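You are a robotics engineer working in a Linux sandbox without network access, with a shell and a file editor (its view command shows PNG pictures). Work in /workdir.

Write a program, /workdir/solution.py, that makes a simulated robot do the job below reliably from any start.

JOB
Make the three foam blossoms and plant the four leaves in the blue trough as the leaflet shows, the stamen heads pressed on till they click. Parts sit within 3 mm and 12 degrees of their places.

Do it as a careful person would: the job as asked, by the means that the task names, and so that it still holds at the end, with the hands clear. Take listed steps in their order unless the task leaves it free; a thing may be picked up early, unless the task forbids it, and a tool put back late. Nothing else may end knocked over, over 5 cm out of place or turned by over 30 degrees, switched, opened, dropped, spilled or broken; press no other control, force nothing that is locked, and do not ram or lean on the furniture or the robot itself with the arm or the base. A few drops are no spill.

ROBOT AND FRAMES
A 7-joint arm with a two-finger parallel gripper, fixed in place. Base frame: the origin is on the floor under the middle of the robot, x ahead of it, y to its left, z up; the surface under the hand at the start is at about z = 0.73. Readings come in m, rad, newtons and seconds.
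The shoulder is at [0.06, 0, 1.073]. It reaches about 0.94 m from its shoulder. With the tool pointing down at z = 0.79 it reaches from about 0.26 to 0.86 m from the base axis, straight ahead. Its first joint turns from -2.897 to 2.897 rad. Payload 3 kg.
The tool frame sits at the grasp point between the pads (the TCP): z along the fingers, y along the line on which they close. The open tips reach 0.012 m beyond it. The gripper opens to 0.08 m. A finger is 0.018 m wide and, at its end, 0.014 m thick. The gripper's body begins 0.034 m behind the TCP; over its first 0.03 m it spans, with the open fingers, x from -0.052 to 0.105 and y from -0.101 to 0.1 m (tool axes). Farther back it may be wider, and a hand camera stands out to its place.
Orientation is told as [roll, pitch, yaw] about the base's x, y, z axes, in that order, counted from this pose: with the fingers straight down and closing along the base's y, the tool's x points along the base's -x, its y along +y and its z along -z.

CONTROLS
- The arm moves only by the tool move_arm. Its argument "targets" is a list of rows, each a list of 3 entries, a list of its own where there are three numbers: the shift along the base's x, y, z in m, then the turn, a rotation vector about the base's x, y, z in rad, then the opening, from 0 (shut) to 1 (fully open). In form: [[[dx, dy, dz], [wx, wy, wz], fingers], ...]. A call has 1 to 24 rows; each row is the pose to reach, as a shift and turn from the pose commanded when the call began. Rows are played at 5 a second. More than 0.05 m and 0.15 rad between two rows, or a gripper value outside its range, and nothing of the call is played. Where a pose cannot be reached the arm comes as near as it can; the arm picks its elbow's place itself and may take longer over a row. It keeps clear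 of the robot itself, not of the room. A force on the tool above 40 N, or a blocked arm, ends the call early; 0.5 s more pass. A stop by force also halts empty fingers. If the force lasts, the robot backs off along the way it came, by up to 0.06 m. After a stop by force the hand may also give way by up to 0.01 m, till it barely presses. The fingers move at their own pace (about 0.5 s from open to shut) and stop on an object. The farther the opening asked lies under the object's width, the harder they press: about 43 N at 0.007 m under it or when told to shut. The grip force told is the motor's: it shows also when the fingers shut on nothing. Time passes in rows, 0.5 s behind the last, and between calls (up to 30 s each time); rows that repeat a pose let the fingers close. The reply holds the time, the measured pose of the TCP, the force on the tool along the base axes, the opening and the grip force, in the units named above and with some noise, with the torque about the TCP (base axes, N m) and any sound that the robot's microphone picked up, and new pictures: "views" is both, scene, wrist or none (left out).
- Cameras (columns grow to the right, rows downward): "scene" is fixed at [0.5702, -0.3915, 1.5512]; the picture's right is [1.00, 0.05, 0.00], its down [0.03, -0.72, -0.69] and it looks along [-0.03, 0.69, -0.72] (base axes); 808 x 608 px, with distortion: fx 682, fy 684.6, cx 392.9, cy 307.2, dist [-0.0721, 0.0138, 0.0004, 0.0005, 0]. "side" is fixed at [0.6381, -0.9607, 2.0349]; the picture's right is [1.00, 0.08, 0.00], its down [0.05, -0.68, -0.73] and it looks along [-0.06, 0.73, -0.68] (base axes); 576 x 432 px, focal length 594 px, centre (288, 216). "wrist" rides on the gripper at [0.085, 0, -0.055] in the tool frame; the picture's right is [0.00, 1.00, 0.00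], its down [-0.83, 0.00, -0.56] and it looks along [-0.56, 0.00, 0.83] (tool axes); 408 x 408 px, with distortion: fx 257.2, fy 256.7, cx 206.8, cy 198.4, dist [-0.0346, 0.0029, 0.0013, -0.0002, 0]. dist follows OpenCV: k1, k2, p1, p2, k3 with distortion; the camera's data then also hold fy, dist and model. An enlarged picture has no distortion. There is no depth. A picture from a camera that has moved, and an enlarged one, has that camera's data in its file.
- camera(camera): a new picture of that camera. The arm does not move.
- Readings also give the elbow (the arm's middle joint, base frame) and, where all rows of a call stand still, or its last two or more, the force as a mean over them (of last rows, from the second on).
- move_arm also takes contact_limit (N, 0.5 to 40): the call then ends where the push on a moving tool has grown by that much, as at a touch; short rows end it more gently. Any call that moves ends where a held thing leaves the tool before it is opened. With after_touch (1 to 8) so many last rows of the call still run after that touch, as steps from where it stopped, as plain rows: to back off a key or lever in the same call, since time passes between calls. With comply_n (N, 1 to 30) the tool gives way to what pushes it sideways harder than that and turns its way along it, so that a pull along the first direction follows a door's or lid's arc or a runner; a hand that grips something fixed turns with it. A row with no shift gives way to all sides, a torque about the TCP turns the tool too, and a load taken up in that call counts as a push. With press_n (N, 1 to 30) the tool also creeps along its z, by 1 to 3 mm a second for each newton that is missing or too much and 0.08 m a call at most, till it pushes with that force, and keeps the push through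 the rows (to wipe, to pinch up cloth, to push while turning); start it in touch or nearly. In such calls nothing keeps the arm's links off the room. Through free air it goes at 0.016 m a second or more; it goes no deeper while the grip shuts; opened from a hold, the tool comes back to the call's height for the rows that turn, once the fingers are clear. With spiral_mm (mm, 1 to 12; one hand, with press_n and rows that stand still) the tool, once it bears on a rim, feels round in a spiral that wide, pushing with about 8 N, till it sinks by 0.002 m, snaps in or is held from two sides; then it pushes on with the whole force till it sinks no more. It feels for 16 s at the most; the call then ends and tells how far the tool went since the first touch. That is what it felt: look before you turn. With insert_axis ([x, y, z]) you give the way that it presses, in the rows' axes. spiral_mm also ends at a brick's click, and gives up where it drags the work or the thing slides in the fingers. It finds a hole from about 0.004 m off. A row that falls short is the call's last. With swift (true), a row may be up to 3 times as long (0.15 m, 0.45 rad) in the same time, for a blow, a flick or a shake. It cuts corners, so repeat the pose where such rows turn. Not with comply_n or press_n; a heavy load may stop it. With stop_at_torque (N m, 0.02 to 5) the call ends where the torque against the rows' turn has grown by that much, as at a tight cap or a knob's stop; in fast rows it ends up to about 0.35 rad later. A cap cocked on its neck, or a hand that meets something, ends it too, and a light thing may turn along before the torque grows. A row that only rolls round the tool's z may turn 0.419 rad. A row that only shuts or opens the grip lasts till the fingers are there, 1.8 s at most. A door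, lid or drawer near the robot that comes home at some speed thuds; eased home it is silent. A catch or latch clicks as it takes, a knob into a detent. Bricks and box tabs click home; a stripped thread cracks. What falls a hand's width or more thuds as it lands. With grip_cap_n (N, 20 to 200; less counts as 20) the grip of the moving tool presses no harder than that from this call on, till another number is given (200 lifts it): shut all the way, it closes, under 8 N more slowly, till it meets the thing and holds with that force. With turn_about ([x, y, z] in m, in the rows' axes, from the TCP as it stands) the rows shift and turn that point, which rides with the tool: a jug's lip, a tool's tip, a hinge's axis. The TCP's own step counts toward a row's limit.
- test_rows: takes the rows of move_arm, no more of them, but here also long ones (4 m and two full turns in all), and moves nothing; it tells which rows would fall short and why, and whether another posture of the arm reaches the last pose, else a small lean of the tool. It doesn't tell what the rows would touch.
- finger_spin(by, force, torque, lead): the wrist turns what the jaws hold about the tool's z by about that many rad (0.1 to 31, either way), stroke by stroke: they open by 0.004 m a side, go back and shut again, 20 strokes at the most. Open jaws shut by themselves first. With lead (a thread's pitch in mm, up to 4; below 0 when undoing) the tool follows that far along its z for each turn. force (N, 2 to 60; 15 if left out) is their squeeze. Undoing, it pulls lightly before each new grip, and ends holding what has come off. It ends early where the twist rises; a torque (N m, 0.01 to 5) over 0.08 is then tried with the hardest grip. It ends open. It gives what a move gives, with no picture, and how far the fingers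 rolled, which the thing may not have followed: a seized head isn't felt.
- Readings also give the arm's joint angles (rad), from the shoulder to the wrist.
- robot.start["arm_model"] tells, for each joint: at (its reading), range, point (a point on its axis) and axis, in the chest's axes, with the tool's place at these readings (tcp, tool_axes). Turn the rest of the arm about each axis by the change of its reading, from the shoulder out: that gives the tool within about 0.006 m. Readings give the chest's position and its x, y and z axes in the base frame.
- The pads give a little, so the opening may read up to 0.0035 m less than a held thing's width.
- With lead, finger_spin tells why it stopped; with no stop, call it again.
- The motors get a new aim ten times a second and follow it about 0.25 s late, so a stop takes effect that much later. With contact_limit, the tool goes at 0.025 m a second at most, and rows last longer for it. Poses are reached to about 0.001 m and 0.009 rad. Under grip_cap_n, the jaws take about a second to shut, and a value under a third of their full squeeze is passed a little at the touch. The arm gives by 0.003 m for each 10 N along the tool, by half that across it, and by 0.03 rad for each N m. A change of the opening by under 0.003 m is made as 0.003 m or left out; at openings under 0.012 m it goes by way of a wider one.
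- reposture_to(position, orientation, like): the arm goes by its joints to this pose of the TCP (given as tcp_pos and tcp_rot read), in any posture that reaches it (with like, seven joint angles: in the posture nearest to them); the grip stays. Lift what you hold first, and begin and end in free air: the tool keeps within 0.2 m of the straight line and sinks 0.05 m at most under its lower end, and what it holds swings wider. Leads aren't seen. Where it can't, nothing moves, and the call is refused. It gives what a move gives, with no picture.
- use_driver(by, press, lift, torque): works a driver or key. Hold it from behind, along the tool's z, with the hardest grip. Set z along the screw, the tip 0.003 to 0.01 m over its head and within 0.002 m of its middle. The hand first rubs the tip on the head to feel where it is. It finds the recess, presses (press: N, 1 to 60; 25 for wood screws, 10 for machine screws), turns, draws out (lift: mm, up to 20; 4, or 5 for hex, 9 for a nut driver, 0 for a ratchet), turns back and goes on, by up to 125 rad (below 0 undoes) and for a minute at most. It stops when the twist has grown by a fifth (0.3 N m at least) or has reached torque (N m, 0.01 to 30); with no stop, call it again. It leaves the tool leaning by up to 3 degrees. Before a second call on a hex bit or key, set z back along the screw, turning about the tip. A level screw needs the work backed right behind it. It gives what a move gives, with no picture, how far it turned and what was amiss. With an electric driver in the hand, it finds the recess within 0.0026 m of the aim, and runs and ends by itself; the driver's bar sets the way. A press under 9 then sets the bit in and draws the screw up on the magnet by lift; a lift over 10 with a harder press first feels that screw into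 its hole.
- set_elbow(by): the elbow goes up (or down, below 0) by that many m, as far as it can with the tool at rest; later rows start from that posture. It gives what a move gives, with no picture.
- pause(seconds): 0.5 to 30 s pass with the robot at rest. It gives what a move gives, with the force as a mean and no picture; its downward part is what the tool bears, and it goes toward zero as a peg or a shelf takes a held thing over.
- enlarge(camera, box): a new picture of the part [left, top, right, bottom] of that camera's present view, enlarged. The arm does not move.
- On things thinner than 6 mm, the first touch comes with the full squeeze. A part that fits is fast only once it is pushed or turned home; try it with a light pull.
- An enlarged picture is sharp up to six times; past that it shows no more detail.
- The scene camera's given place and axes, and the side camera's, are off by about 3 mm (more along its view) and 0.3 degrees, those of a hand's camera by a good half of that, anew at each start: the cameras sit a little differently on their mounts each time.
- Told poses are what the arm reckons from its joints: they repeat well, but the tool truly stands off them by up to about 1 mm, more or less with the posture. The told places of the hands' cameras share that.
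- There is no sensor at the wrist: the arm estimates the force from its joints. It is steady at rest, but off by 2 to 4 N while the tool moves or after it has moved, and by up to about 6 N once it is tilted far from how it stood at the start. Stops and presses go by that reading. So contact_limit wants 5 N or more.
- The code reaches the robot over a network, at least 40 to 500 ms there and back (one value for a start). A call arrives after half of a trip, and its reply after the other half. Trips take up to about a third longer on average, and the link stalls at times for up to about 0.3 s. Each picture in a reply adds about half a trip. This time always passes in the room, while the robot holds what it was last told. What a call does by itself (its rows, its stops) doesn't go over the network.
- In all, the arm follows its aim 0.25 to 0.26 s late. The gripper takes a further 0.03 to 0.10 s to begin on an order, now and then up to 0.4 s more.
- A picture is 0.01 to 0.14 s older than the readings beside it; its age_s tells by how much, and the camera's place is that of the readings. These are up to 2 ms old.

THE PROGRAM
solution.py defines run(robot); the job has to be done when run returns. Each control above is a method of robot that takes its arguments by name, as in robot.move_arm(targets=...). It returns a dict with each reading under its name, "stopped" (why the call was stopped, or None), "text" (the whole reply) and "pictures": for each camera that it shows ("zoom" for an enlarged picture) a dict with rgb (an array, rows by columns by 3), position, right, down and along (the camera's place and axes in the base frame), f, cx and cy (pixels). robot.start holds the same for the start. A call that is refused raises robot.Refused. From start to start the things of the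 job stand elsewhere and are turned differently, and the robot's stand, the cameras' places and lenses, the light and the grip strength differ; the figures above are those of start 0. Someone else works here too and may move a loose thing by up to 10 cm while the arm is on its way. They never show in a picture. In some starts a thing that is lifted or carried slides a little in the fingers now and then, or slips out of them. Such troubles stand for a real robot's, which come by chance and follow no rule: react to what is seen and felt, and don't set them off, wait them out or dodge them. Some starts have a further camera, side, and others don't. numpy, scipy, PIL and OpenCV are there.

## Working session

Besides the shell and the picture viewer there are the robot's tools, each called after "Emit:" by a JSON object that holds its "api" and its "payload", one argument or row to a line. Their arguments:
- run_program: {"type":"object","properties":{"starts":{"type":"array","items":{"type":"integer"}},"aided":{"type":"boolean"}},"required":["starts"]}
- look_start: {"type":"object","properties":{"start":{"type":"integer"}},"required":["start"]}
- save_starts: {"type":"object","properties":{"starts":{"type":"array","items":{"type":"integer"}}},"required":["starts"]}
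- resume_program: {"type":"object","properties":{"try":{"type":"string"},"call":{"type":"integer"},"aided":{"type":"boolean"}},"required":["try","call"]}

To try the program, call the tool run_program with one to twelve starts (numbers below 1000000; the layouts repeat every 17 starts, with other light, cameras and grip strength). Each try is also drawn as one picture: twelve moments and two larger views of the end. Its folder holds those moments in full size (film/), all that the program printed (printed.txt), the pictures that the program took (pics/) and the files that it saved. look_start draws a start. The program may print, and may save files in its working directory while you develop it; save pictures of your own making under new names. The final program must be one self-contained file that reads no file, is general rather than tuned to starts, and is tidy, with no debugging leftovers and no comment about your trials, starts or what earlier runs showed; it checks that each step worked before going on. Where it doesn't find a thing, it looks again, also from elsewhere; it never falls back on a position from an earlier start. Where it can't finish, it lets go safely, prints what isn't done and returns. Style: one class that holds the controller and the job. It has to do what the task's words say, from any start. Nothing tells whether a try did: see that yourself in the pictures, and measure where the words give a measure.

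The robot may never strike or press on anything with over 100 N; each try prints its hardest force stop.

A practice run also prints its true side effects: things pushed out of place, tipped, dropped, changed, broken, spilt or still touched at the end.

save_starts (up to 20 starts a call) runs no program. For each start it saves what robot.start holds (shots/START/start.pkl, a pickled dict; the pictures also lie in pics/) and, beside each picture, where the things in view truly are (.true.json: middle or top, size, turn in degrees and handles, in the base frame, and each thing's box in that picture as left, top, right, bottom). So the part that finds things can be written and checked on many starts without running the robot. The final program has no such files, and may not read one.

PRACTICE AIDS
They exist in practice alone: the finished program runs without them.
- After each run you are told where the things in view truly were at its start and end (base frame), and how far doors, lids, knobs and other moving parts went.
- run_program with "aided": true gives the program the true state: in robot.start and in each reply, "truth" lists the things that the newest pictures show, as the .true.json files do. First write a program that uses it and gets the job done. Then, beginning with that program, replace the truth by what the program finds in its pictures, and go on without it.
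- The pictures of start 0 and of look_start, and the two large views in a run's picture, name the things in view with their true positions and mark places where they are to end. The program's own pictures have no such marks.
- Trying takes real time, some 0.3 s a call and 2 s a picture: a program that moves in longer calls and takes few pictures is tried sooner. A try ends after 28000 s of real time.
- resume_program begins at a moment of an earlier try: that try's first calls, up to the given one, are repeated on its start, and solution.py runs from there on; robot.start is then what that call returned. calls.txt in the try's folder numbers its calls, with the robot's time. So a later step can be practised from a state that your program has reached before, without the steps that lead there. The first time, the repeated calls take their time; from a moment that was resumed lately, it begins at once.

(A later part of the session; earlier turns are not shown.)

View /workdir/v/a.png

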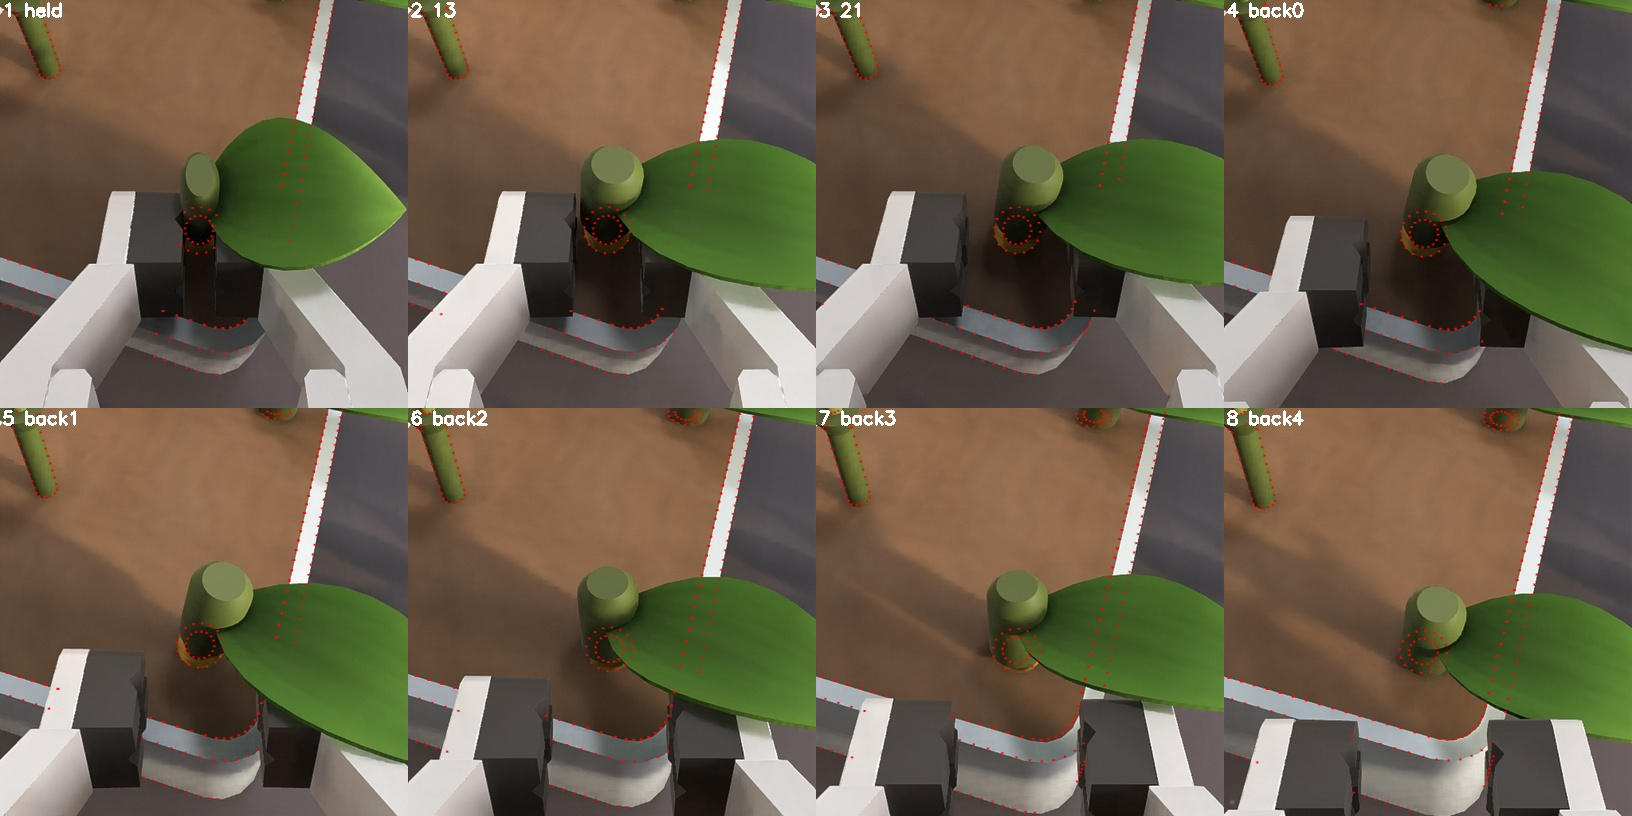

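```bash
cd /workdir && wc -l src/* && cat b.sh lg.sh dbg.py t1.py
```

```text
  140 src/a_geom.py
   68 src/b_kit.py
  101 src/c_view.py
   59 src/d_fit.py
   65 src/e_find.py
   68 src/f_arm.py
  137 src/g_room.py
   64 src/h_parts.py
  203 src/i_search.py
  190 src/j_grasp.py
  255 src/p_ctrl.py
   79 src/q_job.py
  217 src/r_hand.py
    4 src/z_run.py
 1650 total
cat src/[a-y]_*.py dbg.py ${1:-t1.py} > solution.py
# compact log: lg.sh run [from] [to]
grep -v '^ look\|^  slack\|^  hover\|^  recovered' runs/$1/log.txt | sed -e 's/ F\[.*\]//; s/ cpu[0-9]* real[0-9]*//; s/ tcp\[[^]]*\]//; s/  */ /g; s/stopped in row//; s/; the commanded.*//; s/the force on the tool changed by as much as was asked/touch/; s/ t[0-9]* ln/ ln/' | sed -n "${2:-1},${3:-70}p" | cut -c1-190


import pickle,sys,time,traceback,os
np.set_printoptions(precision=4,suppress=True,linewidth=170)
cv2.setNumThreads(1)
_log=open('log.txt','w'); _t0=time.time(); _n=[0]; _last={}
def log(*a): print(*a,file=_log,flush=True)
def desc(T): return 'xyz%s yaw%.1f tilt%.1f'%(np.round(T[:3,3]/MM,1),heading(T[:3,0]),angle(T[:3,2],UP))
def pack(v):
    d=dict(vars(v)); d.pop('lab'); d.pop('covered'); d['rgb']=cv2.imencode('.png',v.rgb)[1]; return d
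def show(view,items,text=''):
    im=view.rgb[...,::-1].copy()
    for k,(m,T) in enumerate(items):
        for u in contour(view,m,T)[1]: cv2.circle(im,tuple(np.round(u*8).astype(int).tolist()),4,[(0,0,255),(255,0,255),(255,128,0)][k%3],-1,cv2.LINE_AA,3)
    _n[0]+=1; cv2.putText(im,'%d %s'%(_n[0],text),(2,16),0,.6,(255,255,255),2); cv2.imwrite('d%03d.jpg'%_n[0],im); pickle.dump((pack(view),[T for m,T in items]),open('d%03d.pkl'%_n[0],'wb')); return 'd%03d'%_n[0]
def state(f):
    r=f.reply; return '#%d t%.0f tcp%s ln%.0f w%.1f g%.1f F%s'%(f.robot.n,r['time_s'],np.round(f.tool[:3,3]/MM,1),angle(f.tool[:3,2],-UP),r['grip_width']/MM,r['finger_force'],np.round(f.world[:3,:3].T@r['wrist_force'],1))
def wrap(name,after=None,before=None,failed=None):
    old=getattr(Florist,name)
    def new(self,*a,**k):
        t=time.process_time()
        if before: before(self,*a,**k)
        try: r=old(self,*a,**k)
        except Trouble as e:
            if not hasattr(e,'seen'): e.seen=1; log('  !!',name,e,'|',state(self),failed(self,*a) if failed else '')
            raise
        if after: after(self,r,time.process_time()-t,*a,**k)
        return r
    setattr(Florist,name,new)
_refine=refine
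def refine(*a,**k):
    r=_refine(*a,**k); _last.setdefault('fits',[]).append(r); return r
def _snap(f,r,*a,**k): _last['view']=r; _last['fits']=[]
wrap('snap',_snap)
def bestfit(): return max(_last['fits'],key=lambda f:f.fit) if _last['fits'] else Record(fit=0,pose=np.eye(4),squash=0)
def showbest(kind,text):
    b=bestfit(); v=_last['view']; return 'fit%.2f n%d sq%.2f '%(b.fit,len(_last['fits']),b.squash)+show(v,[(MODELS[kind],squashed(b.pose,v.tool[:3,1],b.squash)),(MODELS['trough'],np.eye(4))],text)
wrap('plan',lambda f,r,t,part,slot: log(' plan %.1fs'%t,desc(part.pose),'->',r.target.role,desc(r.target.pose),'c%.1f'%r.cost,'G',np.round(r.grasp.tools[:3,3]/MM,1),'th%.0f ln%.0f w%.0f'%(angle(r.grasp.tools[:3,2],-UP),angle((part.pose@r.grasp.tools)[:3,2],-UP),r.grasp.width/MM)),failed=lambda f,p,s:desc(p.pose))
def _held(f,r,t):
    p=f.held; log('  held moved%.1f'%(r/MM),np.round(p.in_hand[:3,3]/MM,1),desc(p.pose),showbest(p.kind,'held'),state(f))
wrap('study_held',_held,failed=lambda f:showbest(f.held.kind,'held?'))
wrap('take',failed=lambda f,p,pl:showbest(p.kind,'take?'))
def _sort(f,r,t,views,point,radius):
    L=[p for p in f.loose if in_picture(views[-1],pixels(views[-1],middle_of(p)))]
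    if radius==0: [show(v,[(MODELS[p.kind],p.pose) for p in L if p.sure],'look') for v in views]; return
    log(' look%d %.1fs'%(len(views),t),np.round(point/MM),' '.join('%s%s%s'%(p.kind,'' if p.sure else '?',np.round(middle_of(p)[:2]/MM).astype(int)) for p in L),[show(v,[(MODELS[p.kind],p.pose) for p in L if p.sure],'look') for v in views])
wrap('sort_out',_sort)
wrap('survey',lambda f,r,t: log('survey',{k:sum(p.kind==k and p.sure for p in f.loose) for k in COLOURS},'clues',sum(not p.sure for p in f.loose)))
wrap('find_leaflet',lambda f,r,t,v: log('leaflet',f.leaflet[0]/MM))
wrap('hover',lambda f,r,t,T: log('  hover',r.role,desc(r.pose)))
wrap('lower',lambda f,r,t,T: log('  lower',r,state(f)))
wrap('press',lambda f,r,t,*a: log('  press',r,state(f)))
wrap('sits_well',lambda f,r,t,p,slot: log('  SITS' if r else '  !! sits badly','d%.1f a%.1f'%(distance(p.pose,slot.pose)/MM,turned_apart(p.kind,p.pose,slot.pose)),desc(p.pose),showbest(p.kind,'sits')))
wrap('pick_out',before=lambda f,slot: (log('== %s cpu%.0f real%.0f'%(slot.name,time.process_time(),time.time()-_t0),state(f)),save(f)))
wrap('recover',lambda f,r,t: log('  recovered',state(f)))
wrap('travel')
wrap('slack',lambda f,r,t,*a: log('  slack',np.round(r/MM,1),'fit%.2f'%bestfit().fit))
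class Counted:
    def __init__(s,robot,n=0,start=None): s.r,s.n,s.Refused=robot,n,robot.Refused; s.start=start or robot.start
    def __getattr__(s,name):
        def call(**k):
            s.n+=1
            try: r=getattr(s.r,name)(**k)
            except s.Refused as e: log('    REFUSED',s.n,name,e,'from',np.array(getattr(s,'q',[])),'to',np.array(k.get('like',[])),np.array(k.get('position',[]))); raise
            if 'joint angles' in r: s.q=r['joint angles']
            if 'heard' in r['text']: log('    SOUND',s.n,[l for l in r['text'].split('\n') if 'heard' in l])
            if r.get('stopped'): log('    stop',s.n,r['stopped'][:90])
            return r
        return call
def save(f):
    d={k:v for k,v in vars(f).items() if k not in('robot','lens')}; d['reply']=None
    pickle.dump(d,open('s%04d.pkl'%f.robot.n,'wb'))
def restore(robot,run,n):
    st=pickle.load(open('/workdir/runs/%s/start.pkl'%run,'rb'))
    f=Florist(Counted(robot,n,st)); vars(f).update(pickle.load(open('/workdir/runs/%s/s%04d.pkl'%(run,n),'rb'))); f.note(f.robot.pause(seconds=.5)); pickle.dump(st,open('start.pkl','wb')); return f
def fresh(robot):
    st=dict(robot.start); st['pictures']={'wrist':st['pictures']['wrist'],'scene':None}; pickle.dump(st,open('start.pkl','wb')); return Florist(Counted(robot))
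def carry_on(f,last=None):
    for slot in make_slots()[:last]:
        if slot.name not in f.planted: f.fill(slot)
def run(robot):
    f=restore(robot,'028_start12',192); f.opening=0; p=np.array([-125,-30,15])*MM
    def pic(t):
        v=f.snap(p,.04); log(t,state(f)); show(v,[(MODELS['trough'],np.eye(4))],t)
    pic('held')
    f.set_fingers(.013); pic('13')
    f.set_fingers(.021); pic('21')
    for k in range(5):
        f.move(f.tool@pose(UP*-.006),.003,1); pic('back%d'%k)
```

```bash
cd /workdir && cat src/a_geom.py src/b_kit.py src/c_view.py
```

```text
"""Builds the foam blossom kit: leaves, calyxes, petal layers and stamen heads, in the leaflet's order."""
from types import SimpleNamespace as Record

import cv2
import numpy as np
from scipy.ndimage import distance_transform_edt
from scipy.spatial import cKDTree
from scipy.spatial.transform import Rotation

MM = 0.001
UP = np.array([0.0, 0.0, 1.0])


# ---------------------------------------------------------------- poses (4 x 4 matrices)

def unit(v):
    v = np.asarray(v, float)
    return v / np.maximum(np.linalg.norm(v, axis=-1, keepdims=True), 1e-12)


def pose(position=(0, 0, 0), axes=np.eye(3)):
    T = np.eye(4)
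    T[:3, :3], T[:3, 3] = axes, position
    return T


def turn(vector):
    return pose(axes=cv2.Rodrigues(np.asarray(vector, float))[0])


def spin(degrees):
    return turn(UP * np.radians(degrees))


def shifted(T, shift):
    return pose(shift) @ T


def nudged(T, step):
    """T shifted by step[:3] and turned about its own origin by step[3:6], in the outer frame."""
    return pose(T[:3, 3] + step[:3], turn(step[3:6])[:3, :3] @ T[:3, :3])


def inverse(T):
    return np.linalg.inv(T)


def apply(T, points):
    return np.asarray(points, float) @ T[:3, :3].T + T[:3, 3]


def rotation_between(A, B):
    return Rotation.from_matrix(B[:3, :3] @ A[:3, :3].T).as_rotvec()


def distance(A, B):
    return float(np.linalg.norm(A[:3, 3] - B[:3, 3]))


def angle(a, b):
    return float(np.degrees(np.arccos(np.clip(unit(a) @ unit(b), -1, 1))))


def heading(v):
    return float(np.degrees(np.arctan2(v[1], v[0])))


def bearing(degrees):
    return np.array([np.cos(np.radians(degrees)), np.sin(np.radians(degrees)), 0.0])


def levelled(T, height):
    """T set upright at that height."""
    return pose(np.r_[T[:2, 3], height]) @ spin(heading(T[:3, 0]))


def wrapped(degrees, period=360.0):
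    return (degrees + period / 2) % period - period / 2


def frame(z, x):
    """Axes with the given z, and x as near to the given one as can be."""
    z = unit(z)
    y = unit(np.cross(z, x))
    return np.column_stack([np.cross(y, z), y, z])


# ---------------------------------------------------------------- meshes (built in mm)

def grid_faces(rows, columns, closed):
    i, j = np.meshgrid(np.arange(rows - 1), np.arange(columns - (not closed)), indexing="ij")
    a, b = (i * columns + j).ravel(), (i * columns + (j + 1) % columns).ravel()
    return np.concatenate([np.column_stack([a, b, b + columns]), np.column_stack([a, b + columns, a + columns])])


def surface(points, closed=False):
    points = np.asarray(points, float)
    return points.reshape(-1, 3), grid_faces(*points.shape[:2], closed)


def lathe(profile, at=(0, 0), sides=20):
    """The solid of revolution of (radius, height) pairs."""
    a = np.linspace(0, 2 * np.pi, sides, endpoint=False)
    rings = [np.column_stack([at[0] + max(r, 0.01) * np.cos(a), at[1] + max(r, 0.01) * np.sin(a), z + 0 * a])
             for r, z in profile]
    return surface(rings, closed=True)


def spread_out(points, count):
    """So many of the points, as far apart as may be."""
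    chosen, apart = [], np.linalg.norm(points - points.mean(0), axis=1) + 1
    for _ in range(count):
        chosen.append(points[apart.argmax()])
        apart = np.minimum(apart, np.linalg.norm(points - chosen[-1], axis=1))
    return np.array(chosen)


def mesh(pieces, spacing, crease=35):
    """Joins pieces, and lays sample points along all edges that could show as a contour."""
    starts = np.cumsum([0] + [len(v) for v, _ in pieces])
    vertices = np.concatenate([v for v, _ in pieces]) * MM
    faces = np.concatenate([f + s for (_, f), s in zip(pieces, starts)])
    corners = vertices[faces]
    normals = unit(np.cross(corners[:, 1] - corners[:, 0], corners[:, 2] - corners[:, 0]) * 1e9)
    sides = {}
    for index, face in enumerate(faces):
        for k in range(3):
            sides.setdefault(tuple(sorted((face[k], face[k - 1]))), []).append(index)
    ends, beside = np.array(list(sides)), np.array([(f[0], f[-1]) for f in sides.values()])
    bend = np.sum(normals[beside[:, 0]] * normals[beside[:, 1]], 1)
    sharp = (beside[:, 0] == beside[:, 1]) | (bend < np.cos(np.radians(crease)))
    length = np.linalg.norm(vertices[ends[:, 1]] - vertices[ends[:, 0]], axis=1) / MM
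    count = np.ceil(length / spacing).astype(int) * (length > 0.1) * (sharp | (bend < 0.99999))
    edge = np.repeat(np.arange(len(ends)), count)
    share = np.concatenate([(np.arange(n) + 0.5) / n for n in count if n])[:, None]
    first, second = vertices[ends[edge, 0]], vertices[ends[edge, 1]]
    points = first + (second - first) * share
    return Record(vertices=vertices, faces=faces, normals=normals, points=points, tangents=unit(second - first),
                  beside=beside[edge], sharp=sharp[edge], hull=spread_out(points, 120),
                  middle=(vertices.min(0) + vertices.max(0)) / 2)


# ---------------------------------------------------------------- the kit (mm)
# The trough's frame: origin in the middle of the soil, x along it to the right, y towards the leaflet.

HOLES = ((-125, -30), (-45, -30), (45, -30), (125, -30))
LEAF_HEADINGS = (-145, -105, -75, -35)
STEMS = ((-95, 22, 30), (0, 22, 48), (95, 22, 30))
PIN_LENGTH, LEAF_PIN = 40.3, 16 * MM
LAYERS = ("calyx", "large", "medium", "small")
NAMES = dict(leaf="leaf", calyx="calyx", large="large petal layer", medium="medium petal layer",
             small="small petal layer", head="stamen head")
LAYER_HEADINGS = dict(calyx=0, large=0, medium=36, small=0)
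HUBS = dict(calyx=(7.55, 11.8), large=(6.2, 7.2), medium=(6.2, 7.2), small=(6.2, 7.2))
# A blade: its thickness, its cupping, and along its rib the radius, the height and the half width.
BLADES = dict(
    calyx=(0.6, 0.19, [(5.3, 9.7, 3.5), (7.1, 9.8, 4.5), (8.9, 9.7, 4.7), (11.2, 9.4, 4.0), (13.6, 9.0, 2.7),
                       (15.3, 8.6, 1.5), (16.5, 8.3, 0.6), (17.1, 8.1, 0.1)]),
    large=(0.95, 0.1, [(5.0, 1.3, 2.5), (9.3, 1.3, 6.5), (13.6, 1.8, 8.3), (19.2, 3.2, 10.1), (24.4, 5.8, 10.6),
                       (27.6, 8.7, 8.4), (29.3, 11.1, 5.0), (30.0, 12.3, 0.6)]),
    medium=(0.95, 0.1, [(3.9, 0.9, 2.5), (8.0, 1.2, 5.3), (12.0, 1.9, 7.0), (17.1, 3.7, 8.8), (21.4, 6.9, 8.8),
                        (23.7, 10.3, 6.7), (24.5, 12.9, 4.1), (24.6, 14.2, 0.6)]),
    small=(0.95, 0.12, [(3.6, 1.1, 2.0), (7.2, 1.1, 4.3), (10.8, 2.0, 5.8), (15.0, 4.5, 7.3), (18.1, 8.2, 6.9),
                        (19.6, 11.5, 5.1), (20.0, 14.0, 3.2), (20.1, 15.2, 0.4)]),
    leaf=(0.8, 0.16, [(1.1, 9.5, 2.5), (8.3, 14.1, 9.1), (15.9, 17.8, 12.9), (26.6, 21.6, 13.6), (37.7, 23.8, 10.2),
                      (46.2, 24.4, 5.9), (51.9, 24.2, 2.3), (54.7, 24.0, 0.3)]))


def blade(kind, degrees=0):
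    thickness, cupping, stations = BLADES[kind]
    radius, height, half = np.array(stations).T[:, :, None]
    slope = np.arctan2(np.gradient(height, axis=0), np.gradient(radius, axis=0))
    across = np.array([-1, -0.5, 0, 0.5, 1, 1, 0.5, 0, -0.5, -1])
    lift = cupping * half * across ** 2 + np.repeat([0.5, -0.5], 5) * thickness
    points = np.dstack([radius - np.sin(slope) * lift, half * across, height + np.cos(slope) * lift])
    return surface(apply(spin(degrees), points), closed=True)


def part_mesh(kind):
    if kind == "leaf":
        return mesh([lathe([(0, -16), (1.55, -16), (3, -14), (3, 0), (6, 0), (6, 17), (4, 20), (0, 20)], sides=16),
                     blade(kind)], 1.5)
    if kind == "head":
        return mesh([lathe([(2.2, 1), (3.2, 0), (5.6, 0), (6.1, 0.5), (6.1, 8.2), (5.6, 10.9), (4.9, 10.9),
                            (7.6, 21), (7.2, 22.6), (3.6, 24), (0, 24.7)])], 1.0)
    radius, height = HUBS[kind]
    hub = lathe([(2.18, 0), (radius, 0), (radius, height), (2.18, height), (2.18, 0)])
    return mesh([hub] + [blade(kind, 72 * k) for k in range(5)], 1.5)


def trough_mesh():
    def outline(length, width, radius, z):
        return [(sx * (length - radius) + radius * np.cos(a), sy * (width - radius) + radius * np.sin(a), z)
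                for k, (sx, sy) in enumerate([(1, 1), (-1, 1), (-1, -1), (1, -1)])
                for a in (np.linspace(0, 1, 5) + k) * np.pi / 2]
    pieces = [surface([outline(147, 50, 12, -40), outline(147, 50, 12, 0), outline(142.8, 45.8, 7.9, 0)], closed=True),
              surface([outline(142.8, 45.8, 7.9, -0.01), outline(0.04, 0.04, 0.02, -0.01)], closed=True)]
    pieces += [lathe([(5.25, 0), (3.2, 0)], hole, 16) for hole in HOLES]
    return mesh(pieces + stem_pieces(), 3)


def stem_pieces():
    return [lathe([(2.9, 0), (2.9, z - 5), (5.6, z), (1.75, z), (1.75, z + PIN_LENGTH - 2), (0.4, z + PIN_LENGTH)],
                  (x, y), 12) for x, y, z in STEMS]


MODELS = {kind: part_mesh(kind) for kind in LAYERS + ("leaf", "head")}
MODELS.update(trough=trough_mesh(), stems=mesh(stem_pieces(), 1))


# ---------------------------------------------------------------- pictures

def make_view(picture):
    """A picture as a pinhole view, with its colours in Lab."""
    rgb = np.ascontiguousarray(picture["rgb"])
    focal = np.array([picture["f"], picture.get("fy", picture["f"])], float)
    centre = np.array([picture["cx"], picture["cy"]], float) - 0.5
    if "dist" in picture:
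        matrix = np.array([[focal[0], 0, centre[0]], [0, focal[1], centre[1]], [0, 0, 1]])
        maps = cv2.initUndistortRectifyMap(matrix, np.array(picture["dist"], float), None, matrix,
                                           rgb.shape[1::-1], cv2.CV_32FC1)
        rgb = cv2.remap(rgb, *maps, cv2.INTER_CUBIC, borderMode=cv2.BORDER_REPLICATE)
    axes = Rotation.from_matrix(np.column_stack([picture[k] for k in ("right", "down", "along")])).as_matrix()
    told = pose(picture["position"], axes)
    lab = cv2.cvtColor(cv2.GaussianBlur(rgb.astype(np.float32) / 255, (0, 0), 0.7), cv2.COLOR_RGB2Lab)
    return Record(rgb=rgb, lab=lab, focal=focal, centre=centre, told=told, eye=told, size=np.array(rgb.shape[1::-1]),
                  screens=[], covered=np.zeros(rgb.shape[:2], np.uint8))


def pixels(view, points, eye=None):
    eye = view.eye if eye is None else eye
    local = (np.asarray(points, float) - eye[:3, 3]) @ eye[:3, :3]
    return local[..., :2] / np.maximum(local[..., 2:], 1e-3) * view.focal + view.centre


def rays(view, uv):
    flat = (np.asarray(uv, float) - view.centre) / view.focal
    return unit(np.concatenate([flat, np.ones_like(flat[..., :1])], -1) @ view.eye[:3, :3].T)


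def at_height(view, uv, z):
    ray = rays(view, uv)
    return view.eye[:3, 3] + ray * (z - view.eye[2, 3]) / np.minimum(ray[..., 2:], -1e-3)


def sample(image, uv):
    flat = np.asarray(uv, np.float32).reshape(-1, 2)
    padded = np.resize(flat, (len(flat) // 512 + 1, 512, 2))
    values = cv2.remap(image, padded, None, cv2.INTER_LINEAR, borderMode=cv2.BORDER_REPLICATE)
    return values.reshape(-1, *image.shape[2:])[:len(flat)].reshape(*np.shape(uv)[:-1], *image.shape[2:])


def in_picture(view, uv, margin=2):
    return np.all((uv >= margin) & (uv <= view.size - 1 - margin), -1)


def in_sight(view, points):
    """Whether each point lies in the picture, with none of the view's screens (a pose and boxes) before it."""
    uv = pixels(view, points)
    seen = in_picture(view, uv) & (sample(view.covered, uv) == 0)
    for T, solids in view.screens:
        seen &= ~screened(apply(inverse(T), view.eye[:3, 3]), apply(inverse(T), points), solids)
    return seen


def silhouette(view, model, T):
    mask = np.zeros(view.rgb.shape[:2], np.uint8)
    uv = np.clip(pixels(view, apply(T, model.vertices)), -2000, 3000)
    for triangle in np.round(uv[model.faces] * 8).astype(np.int32):
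        cv2.fillConvexPoly(mask, triangle, 1, shift=3)
    return mask


def contour(view, model, T):
    """The model's sample points that show as edges: their numbers, pixels and normals in the picture."""
    eye = apply(inverse(T), view.eye[:3, 3])
    corners = model.vertices[model.faces] - eye
    facing = np.sum(model.normals * corners[:, 0], 1) < 0
    index = np.flatnonzero(model.sharp | (facing[model.beside[:, 0]] != facing[model.beside[:, 1]]))
    points = apply(T, model.points[index])
    uv, keep = pixels(view, points), in_sight(view, points)
    index, uv = index[keep], uv[keep]
    sight = model.points[index] - eye
    walls = np.cross(corners, np.roll(corners, 1, 1))
    volume = np.sum(walls[:, 0] * corners[:, 1], 1)
    weights = np.einsum("pk,fck->cpf", sight, walls / np.where(np.abs(volume) < 1e-18, 1e-18, volume)[:, None, None],
                        optimize=True)
    nearer = 1 + 0.5 * MM / np.linalg.norm(sight, axis=1, keepdims=True)
    hidden = np.any((weights.min(0) > 1e-4) & (weights.sum(0) > nearer), 1)
    index, uv = index[~hidden], uv[~hidden]
    along = unit(pixels(view, apply(T, model.points[index] + model.tangents[index] * 1e-4)) - uv)
    return index, uv, np.column_stack([along[:, 1], -along[:, 0]])


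def nearest_edges(view, uv, normals, reach):
    """How far along each normal the best colour edge lies (pixels), and how strong it is."""
    reach = int(np.ceil(reach))
    steps = np.arange(-reach - 2, reach + 3)
    line = uv[:, None] + steps[None, :, None] * normals[:, None]
    side = normals[:, None, ::-1] * [1.2, -1.2]
    colours = (sample(view.lab, line - side) + sample(view.lab, line) + sample(view.lab, line + side)) / 3
    slope = np.linalg.norm((colours[:, 2:] - colours[:, :-2]) * [0.7, 1, 1], axis=2)
    middle = slope[:, 1:-1]
    peaks = (middle >= slope[:, :-2]) & (middle >= slope[:, 2:])
    merit = peaks * np.sqrt(middle) * np.exp(-0.5 * (steps[2:-2] / (0.6 * reach)) ** 2)
    best, rows = merit.argmax(1), np.arange(len(uv))
    before, peak, after = slope[rows, best], slope[rows, best + 1], slope[rows, best + 2]
    fraction = 0.5 * (before - after) / np.minimum(before - 2 * peak + after, -1e-6)
    return best - reach + np.clip(fraction, -0.5, 0.5), peak * peaks[rows, best]
```

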